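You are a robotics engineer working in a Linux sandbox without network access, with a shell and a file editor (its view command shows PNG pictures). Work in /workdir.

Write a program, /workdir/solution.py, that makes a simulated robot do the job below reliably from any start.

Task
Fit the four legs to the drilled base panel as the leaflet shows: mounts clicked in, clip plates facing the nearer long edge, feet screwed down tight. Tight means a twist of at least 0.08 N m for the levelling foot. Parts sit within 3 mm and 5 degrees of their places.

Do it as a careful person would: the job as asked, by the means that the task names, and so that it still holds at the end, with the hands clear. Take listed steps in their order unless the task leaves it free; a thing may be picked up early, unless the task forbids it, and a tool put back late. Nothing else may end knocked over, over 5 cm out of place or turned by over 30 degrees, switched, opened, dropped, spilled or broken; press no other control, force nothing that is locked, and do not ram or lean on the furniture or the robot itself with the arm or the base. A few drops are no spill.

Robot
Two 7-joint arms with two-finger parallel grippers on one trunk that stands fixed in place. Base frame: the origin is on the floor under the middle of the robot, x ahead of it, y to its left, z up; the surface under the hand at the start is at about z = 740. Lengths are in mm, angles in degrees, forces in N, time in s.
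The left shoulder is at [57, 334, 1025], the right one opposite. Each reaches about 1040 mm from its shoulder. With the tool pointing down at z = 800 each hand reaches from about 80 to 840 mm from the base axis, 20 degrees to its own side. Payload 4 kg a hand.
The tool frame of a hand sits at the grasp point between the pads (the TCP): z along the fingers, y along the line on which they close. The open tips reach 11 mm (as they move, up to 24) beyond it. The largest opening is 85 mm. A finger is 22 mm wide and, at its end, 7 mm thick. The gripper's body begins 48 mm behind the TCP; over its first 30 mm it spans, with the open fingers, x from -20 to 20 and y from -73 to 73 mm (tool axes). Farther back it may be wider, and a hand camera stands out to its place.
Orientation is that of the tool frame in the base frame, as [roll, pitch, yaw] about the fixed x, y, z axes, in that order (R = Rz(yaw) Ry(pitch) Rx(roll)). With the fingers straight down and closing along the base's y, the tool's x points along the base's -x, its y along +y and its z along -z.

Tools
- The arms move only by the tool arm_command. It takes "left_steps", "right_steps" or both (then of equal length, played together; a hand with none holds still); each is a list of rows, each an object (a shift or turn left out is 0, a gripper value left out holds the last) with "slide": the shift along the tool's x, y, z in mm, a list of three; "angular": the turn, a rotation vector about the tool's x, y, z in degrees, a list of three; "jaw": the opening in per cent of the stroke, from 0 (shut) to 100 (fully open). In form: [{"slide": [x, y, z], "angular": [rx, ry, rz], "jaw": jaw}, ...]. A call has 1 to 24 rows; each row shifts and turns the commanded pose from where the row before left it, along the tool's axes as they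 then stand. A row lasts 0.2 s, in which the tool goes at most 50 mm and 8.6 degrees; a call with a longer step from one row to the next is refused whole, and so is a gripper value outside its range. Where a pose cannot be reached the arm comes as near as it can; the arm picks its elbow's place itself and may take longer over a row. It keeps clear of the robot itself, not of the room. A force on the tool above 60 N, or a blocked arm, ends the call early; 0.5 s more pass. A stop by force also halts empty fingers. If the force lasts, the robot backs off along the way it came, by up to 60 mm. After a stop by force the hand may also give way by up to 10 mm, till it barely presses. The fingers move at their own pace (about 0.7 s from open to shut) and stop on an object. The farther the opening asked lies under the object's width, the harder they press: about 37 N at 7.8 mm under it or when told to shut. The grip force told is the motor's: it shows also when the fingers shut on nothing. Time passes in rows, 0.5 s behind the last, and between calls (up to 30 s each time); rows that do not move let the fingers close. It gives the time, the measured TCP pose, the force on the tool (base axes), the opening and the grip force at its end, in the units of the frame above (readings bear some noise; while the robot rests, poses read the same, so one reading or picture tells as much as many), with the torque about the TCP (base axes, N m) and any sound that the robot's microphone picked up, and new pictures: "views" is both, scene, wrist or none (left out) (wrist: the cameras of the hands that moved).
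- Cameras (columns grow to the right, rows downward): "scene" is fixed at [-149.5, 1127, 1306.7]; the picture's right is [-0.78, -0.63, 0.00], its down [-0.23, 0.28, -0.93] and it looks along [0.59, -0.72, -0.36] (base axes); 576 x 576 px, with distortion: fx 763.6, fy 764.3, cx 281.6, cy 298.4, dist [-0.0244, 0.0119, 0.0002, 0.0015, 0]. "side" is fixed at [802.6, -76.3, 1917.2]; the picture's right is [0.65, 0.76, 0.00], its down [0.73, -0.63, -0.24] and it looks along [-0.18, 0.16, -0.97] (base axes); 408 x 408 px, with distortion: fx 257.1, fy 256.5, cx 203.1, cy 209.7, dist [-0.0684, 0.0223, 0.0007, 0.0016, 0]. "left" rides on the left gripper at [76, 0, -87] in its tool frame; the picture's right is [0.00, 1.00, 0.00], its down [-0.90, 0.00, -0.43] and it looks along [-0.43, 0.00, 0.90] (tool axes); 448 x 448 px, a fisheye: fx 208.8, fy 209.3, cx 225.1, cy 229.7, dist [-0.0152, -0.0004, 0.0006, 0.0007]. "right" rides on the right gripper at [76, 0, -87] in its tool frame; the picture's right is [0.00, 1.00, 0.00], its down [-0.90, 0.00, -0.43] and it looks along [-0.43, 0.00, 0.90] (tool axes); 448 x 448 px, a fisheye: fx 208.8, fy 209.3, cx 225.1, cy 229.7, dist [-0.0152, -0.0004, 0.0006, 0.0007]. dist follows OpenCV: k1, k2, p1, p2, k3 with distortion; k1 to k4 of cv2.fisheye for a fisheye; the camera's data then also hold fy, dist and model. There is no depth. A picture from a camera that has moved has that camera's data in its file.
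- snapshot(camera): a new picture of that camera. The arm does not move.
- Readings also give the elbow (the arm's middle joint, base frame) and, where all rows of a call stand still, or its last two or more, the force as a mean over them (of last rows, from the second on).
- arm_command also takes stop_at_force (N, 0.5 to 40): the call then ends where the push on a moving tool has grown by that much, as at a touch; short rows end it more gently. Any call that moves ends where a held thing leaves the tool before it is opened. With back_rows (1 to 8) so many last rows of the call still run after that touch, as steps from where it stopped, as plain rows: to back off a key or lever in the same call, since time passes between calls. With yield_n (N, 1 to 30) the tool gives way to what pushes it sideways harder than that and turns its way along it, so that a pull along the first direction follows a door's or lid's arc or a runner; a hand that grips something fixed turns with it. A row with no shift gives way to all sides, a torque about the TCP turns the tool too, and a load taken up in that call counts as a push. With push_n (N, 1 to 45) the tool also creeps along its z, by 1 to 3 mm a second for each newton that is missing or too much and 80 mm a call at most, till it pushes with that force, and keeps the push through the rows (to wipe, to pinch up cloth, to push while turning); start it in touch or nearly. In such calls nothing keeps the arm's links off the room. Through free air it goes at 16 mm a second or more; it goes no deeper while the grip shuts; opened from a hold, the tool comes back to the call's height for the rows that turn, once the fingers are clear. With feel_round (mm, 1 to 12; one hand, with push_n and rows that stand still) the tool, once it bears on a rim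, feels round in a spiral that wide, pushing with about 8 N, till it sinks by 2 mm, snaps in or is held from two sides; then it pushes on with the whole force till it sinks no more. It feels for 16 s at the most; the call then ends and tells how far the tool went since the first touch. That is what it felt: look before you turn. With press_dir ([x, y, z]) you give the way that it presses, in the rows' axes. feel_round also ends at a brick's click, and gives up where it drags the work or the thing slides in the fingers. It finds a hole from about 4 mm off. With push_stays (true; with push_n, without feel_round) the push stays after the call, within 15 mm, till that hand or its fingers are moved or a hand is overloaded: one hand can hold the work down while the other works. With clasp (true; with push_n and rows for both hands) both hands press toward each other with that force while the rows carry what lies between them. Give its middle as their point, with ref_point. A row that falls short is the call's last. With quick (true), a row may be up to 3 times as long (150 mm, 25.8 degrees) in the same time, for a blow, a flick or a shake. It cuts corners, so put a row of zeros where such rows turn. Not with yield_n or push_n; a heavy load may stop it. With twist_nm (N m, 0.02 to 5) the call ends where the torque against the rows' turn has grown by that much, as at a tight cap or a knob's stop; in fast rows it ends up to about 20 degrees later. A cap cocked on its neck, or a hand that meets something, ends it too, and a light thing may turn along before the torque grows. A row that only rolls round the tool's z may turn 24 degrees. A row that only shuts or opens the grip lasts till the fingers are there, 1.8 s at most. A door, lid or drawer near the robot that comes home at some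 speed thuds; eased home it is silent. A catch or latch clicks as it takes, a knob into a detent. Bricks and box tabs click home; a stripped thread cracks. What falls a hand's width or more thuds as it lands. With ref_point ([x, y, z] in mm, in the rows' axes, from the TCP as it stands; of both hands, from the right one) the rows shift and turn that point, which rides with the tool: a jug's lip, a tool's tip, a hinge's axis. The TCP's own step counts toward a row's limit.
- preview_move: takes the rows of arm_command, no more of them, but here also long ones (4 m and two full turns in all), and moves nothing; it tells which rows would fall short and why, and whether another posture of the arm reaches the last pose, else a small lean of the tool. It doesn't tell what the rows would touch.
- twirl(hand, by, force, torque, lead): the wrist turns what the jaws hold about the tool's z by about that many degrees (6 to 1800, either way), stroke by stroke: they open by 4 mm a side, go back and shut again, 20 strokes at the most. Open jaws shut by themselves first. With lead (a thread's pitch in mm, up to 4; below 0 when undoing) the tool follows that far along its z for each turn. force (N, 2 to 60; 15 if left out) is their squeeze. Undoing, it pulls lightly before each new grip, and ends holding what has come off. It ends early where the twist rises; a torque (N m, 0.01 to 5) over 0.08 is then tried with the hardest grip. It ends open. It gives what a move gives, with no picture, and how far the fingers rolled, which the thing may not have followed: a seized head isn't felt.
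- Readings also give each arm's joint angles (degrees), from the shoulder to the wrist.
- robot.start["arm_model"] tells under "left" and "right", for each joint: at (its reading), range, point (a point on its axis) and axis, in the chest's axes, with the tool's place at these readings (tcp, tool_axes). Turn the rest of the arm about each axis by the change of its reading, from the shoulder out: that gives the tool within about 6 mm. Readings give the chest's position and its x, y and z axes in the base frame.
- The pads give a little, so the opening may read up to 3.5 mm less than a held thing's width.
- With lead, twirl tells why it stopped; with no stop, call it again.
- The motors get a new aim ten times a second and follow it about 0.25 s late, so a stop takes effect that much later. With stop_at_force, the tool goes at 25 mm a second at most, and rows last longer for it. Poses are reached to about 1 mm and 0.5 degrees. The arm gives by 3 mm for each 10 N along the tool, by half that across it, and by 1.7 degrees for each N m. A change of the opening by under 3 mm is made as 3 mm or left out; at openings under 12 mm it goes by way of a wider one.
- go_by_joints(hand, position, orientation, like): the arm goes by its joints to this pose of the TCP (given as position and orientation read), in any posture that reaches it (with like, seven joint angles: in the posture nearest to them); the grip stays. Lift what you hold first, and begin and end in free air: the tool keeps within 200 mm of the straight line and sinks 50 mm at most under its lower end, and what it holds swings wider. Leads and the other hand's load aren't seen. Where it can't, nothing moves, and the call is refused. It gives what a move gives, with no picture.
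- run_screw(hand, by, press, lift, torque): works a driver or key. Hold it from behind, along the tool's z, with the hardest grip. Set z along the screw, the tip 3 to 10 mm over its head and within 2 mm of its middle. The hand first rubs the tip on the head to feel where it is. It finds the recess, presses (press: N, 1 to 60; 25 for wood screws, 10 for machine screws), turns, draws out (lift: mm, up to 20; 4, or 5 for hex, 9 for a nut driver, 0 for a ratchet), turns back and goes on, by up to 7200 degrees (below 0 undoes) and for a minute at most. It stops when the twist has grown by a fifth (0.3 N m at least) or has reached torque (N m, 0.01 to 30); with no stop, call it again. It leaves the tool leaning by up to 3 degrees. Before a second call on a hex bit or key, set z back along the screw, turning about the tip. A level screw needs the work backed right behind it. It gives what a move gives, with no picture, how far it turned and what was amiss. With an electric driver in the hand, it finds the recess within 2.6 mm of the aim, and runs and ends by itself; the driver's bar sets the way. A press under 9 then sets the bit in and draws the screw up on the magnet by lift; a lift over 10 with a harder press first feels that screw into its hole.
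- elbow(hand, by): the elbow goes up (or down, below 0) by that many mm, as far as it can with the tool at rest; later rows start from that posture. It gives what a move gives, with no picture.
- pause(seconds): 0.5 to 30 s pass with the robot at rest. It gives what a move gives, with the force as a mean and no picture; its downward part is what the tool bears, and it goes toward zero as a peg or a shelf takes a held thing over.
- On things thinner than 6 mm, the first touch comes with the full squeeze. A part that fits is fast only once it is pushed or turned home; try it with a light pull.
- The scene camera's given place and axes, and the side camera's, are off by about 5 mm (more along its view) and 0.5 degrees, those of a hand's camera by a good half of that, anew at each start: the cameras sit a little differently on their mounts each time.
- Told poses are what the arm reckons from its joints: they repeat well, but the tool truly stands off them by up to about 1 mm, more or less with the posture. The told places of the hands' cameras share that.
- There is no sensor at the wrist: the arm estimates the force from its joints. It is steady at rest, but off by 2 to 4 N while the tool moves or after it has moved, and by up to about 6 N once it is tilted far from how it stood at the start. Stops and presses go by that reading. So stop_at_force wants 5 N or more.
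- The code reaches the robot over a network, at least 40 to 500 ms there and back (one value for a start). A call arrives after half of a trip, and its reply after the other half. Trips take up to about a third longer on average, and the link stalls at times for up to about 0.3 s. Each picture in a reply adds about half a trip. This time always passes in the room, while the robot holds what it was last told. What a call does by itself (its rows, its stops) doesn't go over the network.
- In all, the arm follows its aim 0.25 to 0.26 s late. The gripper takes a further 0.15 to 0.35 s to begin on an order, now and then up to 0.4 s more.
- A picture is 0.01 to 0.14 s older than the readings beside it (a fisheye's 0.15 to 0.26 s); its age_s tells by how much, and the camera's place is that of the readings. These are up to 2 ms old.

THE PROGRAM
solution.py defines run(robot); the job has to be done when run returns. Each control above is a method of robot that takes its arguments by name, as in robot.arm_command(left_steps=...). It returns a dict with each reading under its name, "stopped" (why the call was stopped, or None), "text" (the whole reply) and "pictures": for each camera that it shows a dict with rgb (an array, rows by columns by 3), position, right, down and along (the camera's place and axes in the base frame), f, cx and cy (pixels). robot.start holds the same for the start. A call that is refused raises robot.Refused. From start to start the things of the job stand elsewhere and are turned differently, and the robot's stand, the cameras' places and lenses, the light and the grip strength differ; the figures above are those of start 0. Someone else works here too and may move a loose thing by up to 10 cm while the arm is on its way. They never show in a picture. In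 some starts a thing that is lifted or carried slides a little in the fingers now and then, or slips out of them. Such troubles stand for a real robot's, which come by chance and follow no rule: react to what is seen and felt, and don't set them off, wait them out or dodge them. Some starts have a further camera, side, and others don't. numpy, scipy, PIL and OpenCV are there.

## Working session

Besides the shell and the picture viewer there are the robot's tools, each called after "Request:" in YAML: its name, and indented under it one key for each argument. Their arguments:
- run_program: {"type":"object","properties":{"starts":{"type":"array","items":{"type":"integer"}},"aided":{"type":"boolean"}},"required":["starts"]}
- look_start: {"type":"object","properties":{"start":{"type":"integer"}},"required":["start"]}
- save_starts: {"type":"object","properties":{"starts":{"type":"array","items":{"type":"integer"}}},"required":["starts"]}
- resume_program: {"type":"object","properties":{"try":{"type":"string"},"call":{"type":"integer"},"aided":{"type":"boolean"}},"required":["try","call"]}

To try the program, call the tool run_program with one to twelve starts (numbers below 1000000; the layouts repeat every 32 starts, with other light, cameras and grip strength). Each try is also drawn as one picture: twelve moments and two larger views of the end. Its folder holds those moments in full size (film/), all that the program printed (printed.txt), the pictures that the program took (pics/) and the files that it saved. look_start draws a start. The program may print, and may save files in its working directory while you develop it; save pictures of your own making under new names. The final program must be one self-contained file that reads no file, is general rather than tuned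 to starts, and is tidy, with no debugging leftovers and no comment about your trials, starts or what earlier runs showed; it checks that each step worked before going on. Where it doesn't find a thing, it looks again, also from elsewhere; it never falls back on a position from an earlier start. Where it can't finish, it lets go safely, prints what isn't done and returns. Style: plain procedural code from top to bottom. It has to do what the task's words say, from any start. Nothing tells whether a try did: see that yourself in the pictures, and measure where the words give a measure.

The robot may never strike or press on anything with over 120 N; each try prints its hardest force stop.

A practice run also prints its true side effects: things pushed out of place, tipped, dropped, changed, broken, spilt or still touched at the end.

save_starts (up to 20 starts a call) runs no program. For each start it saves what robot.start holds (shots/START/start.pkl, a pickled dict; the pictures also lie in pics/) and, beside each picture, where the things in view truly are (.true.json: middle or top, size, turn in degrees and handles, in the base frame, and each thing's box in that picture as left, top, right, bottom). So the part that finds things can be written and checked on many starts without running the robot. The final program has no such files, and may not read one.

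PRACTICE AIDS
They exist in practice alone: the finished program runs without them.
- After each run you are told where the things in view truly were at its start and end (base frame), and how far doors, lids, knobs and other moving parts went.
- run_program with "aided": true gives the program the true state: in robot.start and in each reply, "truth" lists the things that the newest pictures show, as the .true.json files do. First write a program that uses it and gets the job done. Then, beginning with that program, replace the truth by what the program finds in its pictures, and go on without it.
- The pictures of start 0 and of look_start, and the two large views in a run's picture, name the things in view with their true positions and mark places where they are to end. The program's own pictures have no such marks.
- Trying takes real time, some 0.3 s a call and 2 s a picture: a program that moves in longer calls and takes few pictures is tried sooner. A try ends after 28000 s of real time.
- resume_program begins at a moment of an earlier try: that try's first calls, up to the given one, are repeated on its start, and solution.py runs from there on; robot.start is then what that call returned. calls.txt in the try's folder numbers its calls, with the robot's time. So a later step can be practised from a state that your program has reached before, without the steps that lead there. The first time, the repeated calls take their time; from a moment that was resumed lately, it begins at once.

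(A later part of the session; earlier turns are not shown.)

```bash
cd /workdir; ls; wc -l vis.py mot.py job.py dev.py; cat build.sh; cat dev.py; cat tr.sh
```

```text
bad.pkl
build.sh
cal0.pkl
cam.py
clipsP.pkl
close.pkl
dev.py
drops.pkl
exp.py
first.pkl
hf.pkl
holds.pkl
job.py
lib0.py
mont.py
mot.py
o1.txt
o2.txt
old
ov.py
panels.pkl
picks.pkl
pics
prep.py
prof
runs
shots
showlog.py
sol.py
solution.py
st.py
start0
survey.pkl
sv12.pkl
t1.py
t10.py
t11.py
t12.py
t13.py
t14.py
t15.py
t16.py
t2.py
t20.py
t21.py
t22.py
t23.py
t24.py
t25.py
t26.py
t27.py
t28.py
t3.py
t30.py
t31.py
t32.py
t33.py
t34.py
t35.py
t36.py
t37.py
t38.py
t39.py
t4.py
t40.py
t41.py
t42.py
t43.py
t44.py
t45.py
t46.py
t47.py
t48.py
t49.py
t5.py
t50.py
t51.py
t52.py
t53.py
t54.py
t55.py
t56.py
t6.py
t7.py
t8.py
t9.py
tr.sh
v
vis.py
x_drop.py
x_park.py
x_tw.py
x_tw0.py
  521 vis.py
  390 mot.py
  553 job.py
   63 dev.py
 1527 total
#!/bin/bash
cd /workdir; cat vis.py mot.py job.py dev.py $1 > solution.py; cp solution.py sol.py; python -c "import sol"

# ---- dev
import pickle, time, traceback, os
np.set_printoptions(precision=2, suppress=True, linewidth=200)
LOG=[]; OUT=[]; CAP=2300
def show(T): return f"{T[:3,3].round(1).tolist()} y{heading(T):.1f} t{np.degrees(T[:2,2]).round(1).tolist()}"
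def say(*a):
    line=f"{state.get('time',0):6.1f} "+' '.join(str(x) for x in a)
    with open('trace.txt','a') as f: f.write(line+'\n')
def log(what,*a):
    if what=='start':
        robot=a[0]; snap0=robot.snapshot
        def snapshot(**k):
            r=snap0(**k); state['truth']=r.get('truth'); return r
        try: robot.snapshot=snapshot
        except Exception as e: say('no hook',e)
        state['wall']=time.time()
    elif what=='play':
        h,r,o=a
        if state['time']>CAP: raise RuntimeError('time cap')
        extra=[l for l in r['text'].split('\n') if not l.startswith(('left_','right_','time','chest','left j','right j','truth'))]
        extra=[l for l in extra if not l.startswith('stops so far')]
        if o or r['stopped'] or extra:
            o={k:v for k,v in o.items() if k!='press_dir'} if isinstance(o,dict) else o
            say('   ',h[0],o,state[h+'_position'],state[h+'_orientation'],'F',state[h+'_wrist_force'],'gap',state[h+'_finger_gap'],'q4',state[h+'_joint angles'][3],'q7',state[h+'_joint angles'][6],[e[:110] for e in extra])
    elif what=='shot':
        h,tag,cam,info=a
        LOG.append(dict({k:v for k,v in cam.items() if k not in('tones','T','eye')},hand=h,tag=tag,info=info,time=state['time'],truth=state.get('truth'),things=[dict(kind=t['kind'],T=t['T'],leg=bool(t.get('leg'))) for t in things]))
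        if tag=='pick': say(f'#{len(LOG)-1} pick',info[0],show(info[1]),'->',show(info[2]),round(info[3],2))
        elif tag!='station': say(f'#{len(LOG)-1}',tag)
    elif what=='seed':
        t=a[2]
        if t is None or things: say('  seed',a[0],round(float(a[1]),2),t and (t['kind'],show(t['T']),round(t['quality'],2),round(t['share'],2)))
    elif what=='things': say('things',len(a[0]),[(t['kind'][0],int(t['T'][0,3]),int(t['T'][1,3]))+((round(lean(t['T'])),) if lean(t['T'])>5 else ()) for t in a[0] if not t.get('leg')])
    elif what=='plan':
        p=a[1]; say('plan',a[0],round(p['cost'],1),*((p['hand'],p['thing']['kind'],show(p['thing']['T']),'w',p['width'],'pitch',round(180-lean(p['grip'])),'open',p['opening'],'pick',waypoint(p['hand'],p['thing']['T']@p['grip']).round(),'goal',waypoint(p['hand'],p['goal']@p['grip']).round(),'lean',round(lean(p['goal']))) if 'grip' in p else ()))
    elif what=='hold':
        F=frame(rotation=DOWN); say('hold',a[0],show(F@a[1]),'->',show(F@a[2]),round(a[3],2))
    elif what=='arrived':
        state.setdefault('Q',[]).append(state[a[0]+'_joint angles'])
        try: check_arrival(*a)
        except Trouble: say('SHORT',a[0],waypoint(*a).round(),here(a[0]).round(),state[a[0]+'_joint angles'])
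    elif what=='twist': say('  twist',round(state[a[0]+'_ft_torque'][2]-a[1],2),state[a[0]+'_orientation'],state[a[0]+'_wrist_force'])
    elif what=='height': say('  at',show(np.linalg.inv(a[1])@a[0]))
    elif what=='seen': say('seen',a[0],show(a[1]),round(a[2],2))
    elif what=='foot':
        if a[0]=='foot': say('plate after foot',*find_plate(a[1],seat_of(a[2],'clip')))
    elif what=='changes':
        if a[0]: say('changes',[(t['kind'],show(t['T']),round(t.get('quality',0),2),any(t is x for x in things)) for t in a[0]],len(a[1]))
    elif what=='travel':
        if a[2]: say('carry',len(a[1]),'rows z',(a[1][::max(1,len(a[1])//6),2]-TABLE).round().astype(int).tolist())
    elif what=='end':
        pickle.dump(dict(log=LOG,optics=optics,bench=bench),open('log.pkl','wb')); say('end wall',round(time.time()-state['wall']),'joints',np.min(state.get('Q',[[0]]),0).round(),np.max(state.get('Q',[[0]]),0).round())
    else: say(what,*a)
_print=print
def print(*a,**k):
    if "wall" in state: say("PRINT",*a)
    _print(*a,**k)
_run=run
def run(robot):
    try: _run(robot)
    except Exception:
        print(traceback.format_exc()[-900:]); log('end')
#!/bin/bash
# tr.sh run from to
awk -v a=${2:-0} -v b=${3:-99999} '$1+0>=a && $1+0<=b' runs/$1/trace.txt | grep -v "  seed \[" | uniq | sed -e "s/'//g" -e 's/stop_at_force/saf/' -e 's/ \[\]$//' -e 's/, /,/g' -e 's/  */ /g' | cut -c1-${W:-200}
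```

```bash
cd /workdir; cat job.py
```

```text
# ---------------------------------------------------------------- choosing a grip

ROUND = [(azimuth, 0) for azimuth in range(0, 360, 15)]
# Ways to grip: the width between the pads, the turns (azimuth, roll) of the closing line, the ends of the line
# along which the pads touch, and a cost.
GRIPS = {
    "mount": [(43, ROUND, ((0, 0, 15), (0, 0, 34)), 0),
              (51, [(0, 0), (180, 0)], ((-12, 0, 11), (12, 0, 11)), 6),
              (69, [(90, 0), (270, 0)], ((0, -12, 11), (0, 12, 11)), 6)],
    "tube": [(34, ROUND, ((0, 0, 58), (0, 0, 85)), 0)],
    "clip": [(42.5, [(azimuth, 0) for azimuth in (0, 180, -12, 12, 168, 192)], ((0, 0, 11), (0, 0, 16)), 0),
             (16, [(0, 90), (0, -90)], ((15, 0, 8), (31, 0, 8)), 6)]
    + [(7.7, [(0, 0), (180, 0)], ((0, y, 0), (0, y, 16)), 12) for y in (-17.4, 17.4)],
    "foot": [(53.5, ROUND, ((0, 0, 16), (0, 0, 29.5)), 0)],
}
TIP_PLACES = np.array([(x, 0, z) for x in np.arange(-10, 10.1, 2) for z in np.arange(-4, 20.1, 0.5)])
# Height of a part's base over the panel where it meets its seat, where it is surely in, and where it is home.
SEATS = {"mount": (0, -3.5, -9), "tube": (25, 19.5, 5.5), "clip": (90.5, 86, 25), "foot": (90.5, 89.3, 74)}
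TIGHT = 0.08  # N m


def grips(kind, T, pitches):
    """Ways to grip the part at T, each with its tool pose in the part's frame, its width and its cost."""
    for width, turns, ends, extra in GRIPS[kind]:
        line = np.linspace(*ends, 15)
        corners = np.array([(x, y * (width / 2 + 14), 0) for x in (-11, 11) for y in (-1, 1)])
        for (azimuth, roll), pitch in product(turns, pitches):
            centre = frame(line.mean(0), turn((0, 0, azimuth)) @ turn((roll, 0, 0)) @ turn((0, pitch, 0)) @ DOWN)
            axes = (T @ centre)[2, :3]
            if axes[2] > -0.49 or abs(axes[1]) > 0.45:
                continue
            body, touch = (apply(np.linalg.inv(centre), points) for points in (wire(kind), line))
            wider = body[np.abs(np.abs(body[:, 1]) - width / 2 - 12) < 10.5] - TIP_PLACES[:, None]
            tips = apply(T @ centre, corners + TIP_PLACES[:, None])
            free = (~np.any((np.abs(wider[..., 0]) < 13) & (wider[..., 2] < 2), axis=1)
                    & np.all(tips[..., 2] > ground(bench["panel"], tips) + 1.5, axis=1)
                    & (TIP_PLACES[:, 2] - body[:, 2].min() < 45))
            touch = touch - TIP_PLACES[:, None]
            depth = np.clip(np.minimum(11 - np.abs(touch[..., 0]), -touch[..., 2]) / 6, 0, 1).mean(1)
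            score = np.where(free, depth - 0.004 * np.abs(TIP_PLACES[:, 0]) - 0.0005 * TIP_PLACES[:, 2], 0)
            if score.max() > 0.25:
                askew = kind in ("mount", "clip") and azimuth % 90 != 0
                yield {"grip": centre @ frame(TIP_PLACES[score.argmax()] - (0, 0, finger_tip(width))), "width": width,
                       "centre": line.mean(0), "cost": extra + 1.5 * askew + 8 * (1 - score.max()) + 20 * abs(axes[1])}


def crowding(solids, T, cloud):
    room = clearance(solids + HAND_BACK, T, cloud)
    return 30 / (room + 2) if room > -0.5 else np.inf


def effort(hand, T, beyond=0):
    """The strain of a tool pose, and more for each time that a pose like it has led to trouble."""
    alike = sum(np.linalg.norm(T[:3, 3] - p[:3, 3]) < 40 and np.trace(T[:3, :3].T @ p[:3, :3]) > 2.8 for p in state["avoided"])
    return strain(hand, T, beyond) + 4 * alike


def cheapest(plans):
    return min(plans, key=lambda p: p["cost"], default={"cost": np.inf})


def parts_of(leg):
    return [t for t in things if leg and t.get("leg") is leg]


def plan(hand, thing, pitches, goals, cost_at):
    """The cheapest way for the hand to take the thing to one of the goals; cost_at(goal, way) prices that end."""
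    T, cloud = thing["T"], obstacles([thing] + parts_of(thing.get("leg")))
    ways, best = [], {"cost": np.inf}
    for way in grips(thing["kind"], T, pitches):
        tool = T @ way["grip"]
        cost = way["cost"] + effort(hand, tool)
        if cost < np.inf and headroom(HAND_BACK, tool, cloud[:0], 3) < 0:
            extra, opening = min((crowding(hand_solids(round(opening)), tool, cloud) + 20 / (opening - way["width"]), opening)
                                 for opening in (way["width"] + 10, min(way["width"] + 20, 85)))
            ways.append(dict(way, cost=cost + extra, opening=opening, hand=hand, thing=thing))
    for way in sorted(ways, key=lambda w: w["cost"])[:150]:
        for goal in goals if way["cost"] < best["cost"] else ():
            best = cheapest([best, dict(way, goal=goal, cost=way["cost"] + cost_at(goal, way))])
    return best


def seat_of(leg, kind):
    return leg["place"] @ upright(0, 0, SEATS[kind][2], {"mount": 90, "clip": leg["facing"]}.get(kind, 0))


def over_seat(kind, goal, height):
    """The pose of a part this far above where it meets its seat."""
    return raised(goal, SEATS[kind][0] - SEATS[kind][2] + height)


def beside_seat(kind, goal, grip):
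    """The tool pose from which the camera sees both the part in the hand and, straight below it, its seat."""
    tool = over_seat(kind, goal, 14) @ grip
    return frame(-70 * unit(tool[:3, 0] * (1, 1, 0))) @ tool


def plan_fitting(leg, thing):
    hand, kind = leg["hand"], thing["kind"]
    cloud = obstacles([thing] + parts_of(leg))
    cloud = cloud[np.linalg.norm(cloud[:, :2] - leg["place"][:2, 3], axis=1) < 230]

    def cost_at(goal, way):
        grip, fingers = way["grip"], hand_solids(round(way["width"] + 12))
        beside = beside_seat(kind, goal, grip)
        cost = effort(hand, over_seat(kind, goal, 4) @ grip, 20 * (kind == "foot")) + strain(hand, beside, 25) / 3
        if cost == np.inf or way["width"] != GRIPS[kind][0][0]:
            return np.inf
        cost += 0.4 * (180 - lean(grip)) + exposure(beside[None, :3, 3]) / 25 + 4 * (kind == "clip" and grip[0, 0] < 0)
        if kind == "foot" or thing.get("leg"):
            return cost
        return cost + crowding(fingers, goal @ grip, cloud) + crowding(fingers + [load_solid(kind, np.linalg.inv(grip))], beside, cloud)
    goals = [seat_of(leg, kind) @ upright(0, 0, 0, yaw) for yaw in range(0, 360, PARTS[kind]["period"])]
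    return plan(hand, thing, (0,) if kind == "foot" else (0, -5, 5, -10, 10), goals, cost_at)


def distance(thing, place):
    return np.linalg.norm(middle_of(thing["kind"], thing["T"])[:2] - place[:2])


def free_place(hand, but=()):
    """The place on the middle of the panel that is farthest from other things."""
    cloud, panel = obstacles(but), upright(*optics[hand]["panel"])
    places = [apply(panel, (x, SIDE[hand] * y, 0)) for x in (-30, 30, -75) for y in (20, -30)]
    return max(places, key=lambda p: min(np.linalg.norm(cloud[:, :2] - p[:2], axis=1).min(), 85))


def righted(T, left):
    """The rotation of T turned toward upright by the shortest way, until it leans by this much."""
    axis = np.cross(T[:3, 2], (0, 0, 1)) + 1e-6 * T[:3, 0]
    return turn(unit(axis) * (lean(T) - left)) @ T[:3, :3]


def hang(tool, width):
    """How far over its place a part has to be let go, so that the hand stays off the panel."""
    return max(headroom(hand_solids(round(width + 12)) + HAND_BACK, tool, np.zeros((0, 3)), -2), 0)


def plan_staging(hand, thing):
    """A way to stand the thing on the middle of the panel, or to turn it there as far upright as the wrist allows."""
    kind, T = thing["kind"], thing["T"]
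    place, cloud = free_place(hand, [thing]), obstacles([thing])
    cloud = cloud[np.linalg.norm(cloud[:, :2] - place[:2], axis=1) < 400]
    if lean(T) < 10 and np.linalg.norm(T[:3, 3] - place) < 25:
        return {"cost": np.inf}

    def cost_at(goal, way):
        tool = goal @ way["grip"]
        cost = effort(hand, tool) + (10 + lean(goal) / 4) * (lean(goal) > 1)
        if cost == np.inf:
            return cost
        fall = hang(tool, way["width"])
        return cost + fall * (3 if kind == "tube" else 0.7) + crowding(hand_solids(round(way["width"] + 12)), raised(tool, fall), cloud)
    leans = [0] + [left for left in (20, 40, 68) if left < lean(T) - 30 and kind != "tube"]
    rotations = [righted(T, left) @ turn((0, 0, spin)) for left in leans
                 for spin in range(0, 360, 30 if left and lean(T) > 165 else 360)]
    if lean(T) > 30 and distance(thing, place) > 90:
        rotations.append(T[:3, :3])
    goals = [resting(kind, turn((0, 0, yaw)) @ rotation, place) for rotation in rotations for yaw in range(0, 360, 30)]
    return plan(hand, thing, range(-55, 56, 5) if lean(T) < 10 else range(-180, 180, 4), goals, cost_at)

# ---------------------------------------------------------------- handling a part

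# How a part may sit in the fingers: as gripped, slid down, slid aside or tipped. Each with how much better it has to
# fit the picture, with where to start looking (x, z and pitch in the tool's axes), and with the spread of the fit.
SLIDES = [(0, [(0, 0, 0)], (0.5, 0.5, 1.5, 0.2, 0.2, 1)),
          (0.05, [(0, z, 0) for z in (4, 8, 12, 16)], (0.5, 0.5, 3, 0.2, 0.2, 1)),
          (0.11, [(-6, 0, 0), (-3, 3, 0), (3, 3, 0), (6, 6, 0), (0, 10, 0)], (3, 0.5, 3, 0.2, 0.2, 1)),
          (0.15, [(0, 2, pitch) for pitch in (-22, -10, 10, 22)], (2, 0.5, 2, 0.2, 6, 1))]


def hover(way):
    """The tool pose over a planned grip, from which the fingers go straight down."""
    tool = way["thing"]["T"] @ way["grip"]
    return raised(tool, max(TABLE + 145 - tool[2, 3], 45))


def look_before_gripping(robot, way):
    """Checks from above that the thing and the way to its goal are as known, and refines the thing's pose."""
    hand, thing = way["hand"], way["thing"]
    kind, cam, others = thing["kind"], look(robot, hand), neighbours(thing["T"][:3, 3], [thing])
    yaws = (0, -22, 22, 45) if kind == "tube" and lean(thing["T"]) < 10 else (0,)
    T, quality = max((fit_part(kind, thing["T"] @ upright(0, 0, 0, yaw), [cam], (5, 5, 0.3, 0.1, 0.1, 5), others)
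                      for yaw in yaws), key=lambda fit: fit[1])
    log('shot', hand, 'pick', cam, (kind, thing["T"], T, quality))
    moved = quality < SURE[kind] - 0.22 or np.linalg.norm(middle_of(kind, T) - middle_of(kind, thing["T"])) > 8
    if moved or has_changed(cam, np.linspace(T[:3, 3], way["goal"][:3, 3], 4)):
        raise Trouble("things are not where they were")
    thing["T"] = T


def pick_up(robot, way):
    """Grips the planned thing, and notes its pose in the tool frame."""
    hand, thing = way["hand"], way["thing"]
    state["tried"] = [thing["T"] @ way["grip"], way["goal"] @ way["grip"]]
    take_over(robot, hand)
    travel(robot, hand, hover(way))
    check_arrival(hand, hover(way))
    if not thing.get("leg"):
        look_before_gripping(robot, way)
    kind, T, tool = thing["kind"], thing["T"], thing["T"] @ way["grip"]
    set_jaws(robot, hand, way["opening"])
    move(robot, hand, raised(hover(way), -10))
    move(robot, hand, tool, step=10, stop_at_force=12)
    if np.linalg.norm(tool_pose(hand)[:3, 3] - tool[:3, 3]) > 4:
        raise Trouble("the fingers met something on the way to the " + kind)
    set_jaws(robot, hand, 0)
    things[:] = [t for t in things if t is not thing]
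    if abs(state[hand + "_finger_gap"] - way["width"] + 0.5) > 4:
        raise Trouble("the fingers did not close on the " + kind)
    hold = np.linalg.inv(tool_pose(hand)) @ T
    held.update(hand=hand, kind=kind, width=way["width"], centre=way["centre"],
                hold=frame((0, -apply(hold, way["centre"])[1], 0)) @ hold)


def carry(robot, tool):
    travel(robot, held["hand"], tool, load_solid(held["kind"], held["hold"]))
    check_arrival(held["hand"], tool)


def measure_hold(cam):
    """Notes the part's pose in the fingers as the hand's camera sees it; tells whether it has slid."""
    kind, tool = held["kind"], cam["tool"]
    T, axes = tool @ held["hold"], tool[:3, :3]
    centre, others = apply(T, held["centre"]), neighbours(T[:3, 3])
    seen, best = T, 0.3
    for doubt, slides, spread in SLIDES:
        for x, z, pitch in slides:
            start = frame(centre + axes @ (x, 0, z), turn(pitch * axes[:, 1])) @ frame(-centre) @ T
            pose, quality = fit_part(kind, start, [cam], spread, others, axes=axes)
            if quality - doubt > best:
                seen, best = pose, quality - doubt
    log('hold', kind, held["hold"], np.linalg.inv(tool) @ seen, best)
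    held["hold"] = np.linalg.inv(tool) @ seen
    return np.abs(apply(seen, wire(kind)) - apply(T, wire(kind))).max() > 3


def tool_for(goal):
    """The tool pose that puts the part held at the goal."""
    tool = within_reach(held["hand"], goal @ np.linalg.inv(held["hold"]))
    return frame(goal[:3, 3] - (tool @ held["hold"])[:3, 3]) @ tool


def let_go(robot, hand):
    """Opens the fingers a little if they press on something, draws them straight up and opens them wide."""
    held.clear()
    if gap_of(hand) > 1:
        set_jaws(robot, hand, gap_of(hand) + 12 * (state[hand + "_finger_force"] > 5))
    T = tool_pose(hand)
    if T[2, 3] < TABLE + 144:
        move(robot, hand, raised(T, max(TABLE + 150 - T[2, 3], 45)), step=15)
    if gap_of(hand) < 80:
        set_jaws(robot, hand, 85)


def set_down(robot, goal):
    """Puts the part held down gently at the goal."""
    hand, kind = held["hand"], held["kind"]
    fall = hang(tool_for(goal), held["width"])
    carry(robot, raised(tool_for(goal), fall + 14))
    cam = look(robot, hand)
    log('shot', hand, 'stage', cam, (kind, held["hold"]))
    if measure_hold(cam):
        move(robot, hand, raised(tool_for(goal), fall + 14))
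    move(robot, hand, raised(tool_for(goal), fall or -3), step=2, stop_at_force=6)
    T = tool_pose(hand) @ held["hold"]
    things.append({"kind": kind, "T": resting(kind, righted(T, lean(goal)), (*middle_of(kind, T)[:2], bench["panel"][2]))})
    let_go(robot, hand)


def free_hand(robot):
    """Puts down what is still held, on the panel or else straight below, and lifts the hand clear."""
    hand = state["hand"]
    if held:
        T = tool_pose(hand) @ held["hold"]
        try:
            set_down(robot, resting(held["kind"], righted(T, lean(T) * (lean(T) > 20)), free_place(hand)))
        except Trouble:
            if held:
                held.clear()
                move(robot, hand, raised(tool_pose(hand), TABLE - tool_pose(hand)[2, 3]), step=5, stop_at_force=6)
    let_go(robot, hand)


def choose(robot, leg, kind, wanted):
    """A way to take a part of this kind to the leg. A part that is toppled, out of the hand's reach or in the way
    is first stood on the middle of the panel."""
    hand = leg["hand"]
    for _ in range(6):
        loose = sorted((t for t in things if not t.get("leg")), key=lambda t: -SIDE[hand] * t["T"][1, 3])
        at_seat = [t for t in loose if distance(t, leg["place"][:3, 3]) < 62]
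        own = [t for t in at_seat or loose if t["kind"] == kind][:wanted]
        direct = cheapest(plan_fitting(leg, t) for t in own if lean(t["T"]) < 10 and len(at_seat) < 2)
        log('plan', 'direct', direct)
        if direct["cost"] < 55:
            return direct
        way = cheapest(plan_staging(h, t) for t in at_seat or own for h in SIDE)
        if way["cost"] == np.inf:
            if direct["cost"] < np.inf:
                return direct
            around = [t for t in loose if any(0 < distance(t, middle_of(kind, o["T"])) < 120 for o in own)]
            way = cheapest(plan_staging(h, t) for t in around for h in SIDE)
        log('plan', 'staging', way)
        if way["cost"] == np.inf:
            break
        toppled = lean(way["thing"]["T"]) > 10
        pick_up(robot, way)
        set_down(robot, way["goal"])
        if toppled:
            survey(robot, way["hand"])
    raise Trouble("no %s was found that can be gripped" % kind)

# ---------------------------------------------------------------- fitting a part

def locate_seat(leg, kind, cam):
    """Moves the leg's place to where the picture shows what takes this part: holes, socket or tube mouth."""
    place = leg["place"]
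    if kind == "mount":
        holes = apply(place, PEGS)
        spots = find_spots(cam, place[:2, 3], (40, 50), place[2, 3], 0.25)[0]
        shifts = [s - h for h in holes for s in spots if np.linalg.norm(s - h) < 7]
        shift, seen = np.mean(shifts or [np.zeros(3)], 0), len(shifts) >= 3
        log('seat', kind, shift, len(shifts))
    else:
        below = "mount" if kind == "tube" else "tube"
        T, quality = fit_part(below, seat_of(leg, below), [cam], (3, 3, 0.3, 0.05, 0.05, 0.5), outline=below == "mount")
        shift, seen = T[:3, 3] - place[:3, 3], quality > 0.5
        log('seat', kind, shift, quality)
    if not seen:
        raise Trouble("the seat for the %s was not seen" % kind)
    leg["place"] = frame((shift[0], shift[1], 0)) @ place


def nearest_seat(leg, kind):
    """Of the right poses for the part held, the one that it is turned least from."""
    seat = seat_of(leg, kind)
    twist = heading(tool_pose(leg["hand"]) @ held["hold"]) - heading(seat)
    return seat @ upright(0, 0, 0, twist if kind == "foot" else twist - wrap(twist, PARTS[kind]["period"]))


def aim(robot, leg, kind, goal):
    """Brings the part held to just over its seat, by one picture that shows them both."""
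    hand = leg["hand"]
    carry(robot, beside_seat(kind, goal, np.linalg.inv(held["hold"])))
    cam = look(robot, hand)
    log('shot', hand, 'aim', cam, (kind, held["hold"], leg["place"]))
    if measure_hold(cam):
        if kind == "foot" or lean(cam["tool"] @ held["hold"]) > 8:
            raise Trouble("the %s slid in the fingers" % kind)
        carry(robot, beside_seat(kind, goal, np.linalg.inv(held["hold"])))
    locate_seat(leg, kind, cam)
    goal = nearest_seat(leg, kind)
    move(robot, hand, tool_for(over_seat(kind, goal, 14)), step=18)
    move(robot, hand, tool_for(over_seat(kind, goal, 3)), step=5, stop_at_force=8)


def height_of(leg, hold):
    """How high over the panel the base of the part in the hand is."""
    log('height', (tool_pose(leg["hand"]) @ hold), leg["place"])
    return (tool_pose(leg["hand"]) @ hold)[2, 3] - leg["place"][2, 3]


def twisting(hand, angle):
    """Rows that turn the part held about its own upright axis."""
    T = tool_pose(hand)
    base = (T @ held["hold"])[:3, 3]
    return rows_along(T, [frame(base, turn((0, 0, a))) @ frame(-base) @ T for a in np.linspace(0, angle, 5)[1:]])


def enter(robot, leg, kind):
    """Lowers the part with a light push; tells whether it went in. If it bears on the rim, a tube is turned step by
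    step until its square end drops in, and then any part feels round for its seat."""
    hand = leg["hand"]
    way = SIDE[hand] * np.copysign(1, state[hand + "_joint angles"][6])
    twists = [0, 0] + ([-4, 8, -12, 16] + [4.1] * 20) * (kind == "tube")
    for twist, force, options in [(twist, 8, {}) for twist in twists] + [(0, 12, {"feel_round": 3})]:
        press(robot, hand, force, (twisting(hand, way * twist) if twist else [{}] * 4) + [{}] * 4, **options)
        if height_of(leg, held["hold"]) < SEATS[kind][1] or (kind == "mount" and state["clicked"]):
            return True
    return False


def click_in(robot, leg, hold):
    """Pushes a mount ever harder until it clicks; one that is fully down after repeated tries counts as in."""
    leg["pushes"] += 1
    rocking = [{"angular": [0.4 * a, 0.4 * b, 0]} for a, b in [(1, 0), (0, 1), (-1, 0), (-1, 0), (0, -1), (0, -1), (1, 0), (0, 1)]]
    for force, rows in ((20, [{}] * 8), (32, [{}] * 8), (45, [{}] * 8), (45, rocking * 2)):
        if not state["clicked"]:
            press(robot, leg["hand"], force, rows)
            log('height', (tool_pose(leg["hand"]) @ hold), leg["place"])
    return state["clicked"] or (leg["pushes"] > 2 and height_of(leg, hold) < SEATS["mount"][2] + 2)


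def slide_home(robot, leg, kind, hold):
    """Pushes a tube or a clip down; tells whether it got to the bottom."""
    for force in (8, 10, 14):
        press(robot, leg["hand"], force, [{}] * (24 if kind == "clip" and force == 8 else 10))
        above = height_of(leg, hold) - SEATS[kind][2]
        if above < 1.5:
            break
    return above < 2.5


def tighten(robot, hand):
    """Turns the foot on in small steps; tells whether the wrist has felt several times the twist that counts as tight."""
    set_jaws(robot, hand, GRIPS["foot"][0][0] - 2.5)
    slack = state[hand + "_ft_torque"][2]
    for _ in range(24):
        play(robot, hand, [{"angular": [0, 0, 1]}] * 2 + [{}] * 2)
        log('twist', hand, slack)
        if state[hand + "_ft_torque"][2] - slack > 4 * TIGHT:
            return True
    return False


def screw_down(robot, hand):
    """Runs the foot down with a light squeeze, which slips before it can strain the leg, and tightens it."""
    for _ in range(5):
        reply = note(robot.twirl(hand=hand, by=720, force=7, torque=TIGHT, lead=4))
        log('play', hand, reply, 'twirl')
        if reply["stopped"] and "twist" not in reply["stopped"] and "too hard" not in reply["stopped"]:
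            raise Trouble("the foot could not be turned (%s)" % reply["stopped"])
        if reply["stopped"] and tighten(robot, hand):
            return True
    return False


def put_in(robot, leg, way):
    """Grips the part, takes it to its seat unless it is there already, and drives it home."""
    hand, kind, in_seat = leg["hand"], way["thing"]["kind"], bool(way["thing"].get("leg"))
    pick_up(robot, way)
    if in_seat:
        goal = nearest_seat(leg, kind)
        T = tool_pose(hand) @ held["hold"]
        move(robot, hand, tool_for(frame(T[:3, 3], goal[:3, :3]) if kind == "clip" else T), step=5, stop_at_force=15)
    else:
        goal, state["clicked"] = way["goal"], False
    for attempt in range(3):
        if attempt or not in_seat:
            aim(robot, leg, kind, goal)
        if enter(robot, leg, kind):
            break
    else:
        raise Trouble("the %s did not go into its seat" % kind)
    hold = held["hold"]
    held.clear()
    if kind == "foot":
        if leg["driven"]:
            note(robot.twirl(hand=hand, by=-360, force=10, lead=-4))
        leg["driven"] = screw_down(robot, hand)
    else:
        leg["driven"] = click_in(robot, leg, hold) if kind == "mount" else slide_home(robot, leg, kind, hold)
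    let_go(robot, hand)


def inspect(robot, leg, kind):
    """Looks at the leg from its clip plate's side; gives the pose of the part in its seat, or None if none is there."""
    hand, seat = leg["hand"], seat_of(leg, kind)
    take_over(robot, hand)
    view = leg["place"] @ upright(0, 0, 160 if kind == "foot" else 134, leg["facing"])
    travel(robot, hand, pointing(view[:3, 3], heading(view) + 180))
    cam = look(robot, hand)
    log('shot', hand, 'check', cam, (kind, seat))
    if kind == "clip":
        yaw, contrast = find_plate(cam, seat)
        log('plate', yaw, contrast)
        return seat @ upright(0, 0, 0, yaw) if contrast > 0.35 else None
    starts = [raised(seat, up) for up in np.linspace(0, SEATS[kind][0] - SEATS[kind][2], 4)]
    others = [(PARTS["mount"]["solids"], seat_of(leg, "mount"))] if kind == "tube" else []
    T, quality = max((fit_part(kind, start, [cam], (2, 2, 5, 1, 1, 2), others) for start in starts), key=lambda fit: fit[1])
    log('seen', kind, np.linalg.inv(seat) @ T, quality)
    log('foot', kind, cam, leg)
    return T if quality > 0.55 and np.linalg.norm(T[:2, 3] - seat[:2, 3]) < 6 and lean(T) < 10 else None


def is_home(leg, kind, T):
    off = np.linalg.inv(seat_of(leg, kind)) @ T
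    driven = leg["driven"] or (kind == "mount" and state["clicked"])
    return driven and off[2, 3] < 3.5 and (kind != "clip" or abs(heading(off)) < 3.1)


def fit_to_leg(robot, leg, kind, wanted):
    """Fits one part, again and again if need be; tells whether a picture has shown it home."""
    leg.update(driven=False, pushes=0)
    state["clicked"] = False
    for attempt in range(12):
        log('step', kind, leg["name"], attempt)
        try:
            thing = None
            if attempt:
                free_hand(robot)
                last, T = state["hand"], inspect(robot, leg, kind)
                things[:] = [t for t in things if not (t.get("leg") is leg and t["kind"] == kind)]
                if T is None:
                    leg["driven"] = False
                    survey(robot, last)
                    if lacking(things):
                        survey(robot, other(last))
                else:
                    thing = {"kind": kind, "T": T, "leg": leg}
                    things[:] = [t for t in things if t.get("leg") or distance(t, T[:3, 3]) > 15] + [thing]
                    if is_home(leg, kind, T):
                        return True
            way = plan_fitting(leg, thing) if thing else choose(robot, leg, kind, wanted)
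            if way["cost"] == np.inf:
                raise Trouble("the %s cannot be gripped in its seat" % kind)
            put_in(robot, leg, way)
        except (Trouble, robot.Refused) as trouble:
            print("%s leg, %s: %s" % (leg["name"], kind, trouble))
            state["avoided"] += state["tried"]
        state["tried"] = []
    return False

# ---------------------------------------------------------------- the job

def assemble(robot, to_do):
    """Works through the leaflet's steps, and strikes each off the list once it is seen done."""
    for attempt in range(3):
        try:
            explore(robot)
            break
        except Trouble as trouble:
            print(trouble)
    else:
        return
    legs = {}
    for name, index in (("near right", 0), ("near left", 1), ("far right", 2), ("far left", 3)):
        hand = name.split()[1]
        legs[name] = {"name": name, "hand": hand, "facing": 180 if index < 2 else 0,
                      "place": leg_places(optics[hand]["panel"])[index]}
    while to_do:
        kind, name = to_do[0]
        wanted = sum(k == kind and legs[n]["hand"] == legs[name]["hand"] for k, n in to_do)
        if not fit_to_leg(robot, legs[name], kind, wanted):
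            return
        to_do.pop(0)


def run(robot):
    note(robot.start)
    log('start', robot)
    names = ["far right", "near right", "far left", "near left"]
    to_do = [(kind, name) for kind, way in (("mount", 1), ("tube", -1), ("clip", 1), ("foot", -1)) for name in names[::way]]
    try:
        assemble(robot, to_do)
        free_hand(robot)
        for hand in SIDE:
            park(robot, hand)
    except (Trouble, robot.Refused) as trouble:
        print(trouble)
    print("Not done: " + ", ".join("%s of the %s leg" % step for step in to_do) if to_do else "All four legs are fitted.")
    log('end')
```

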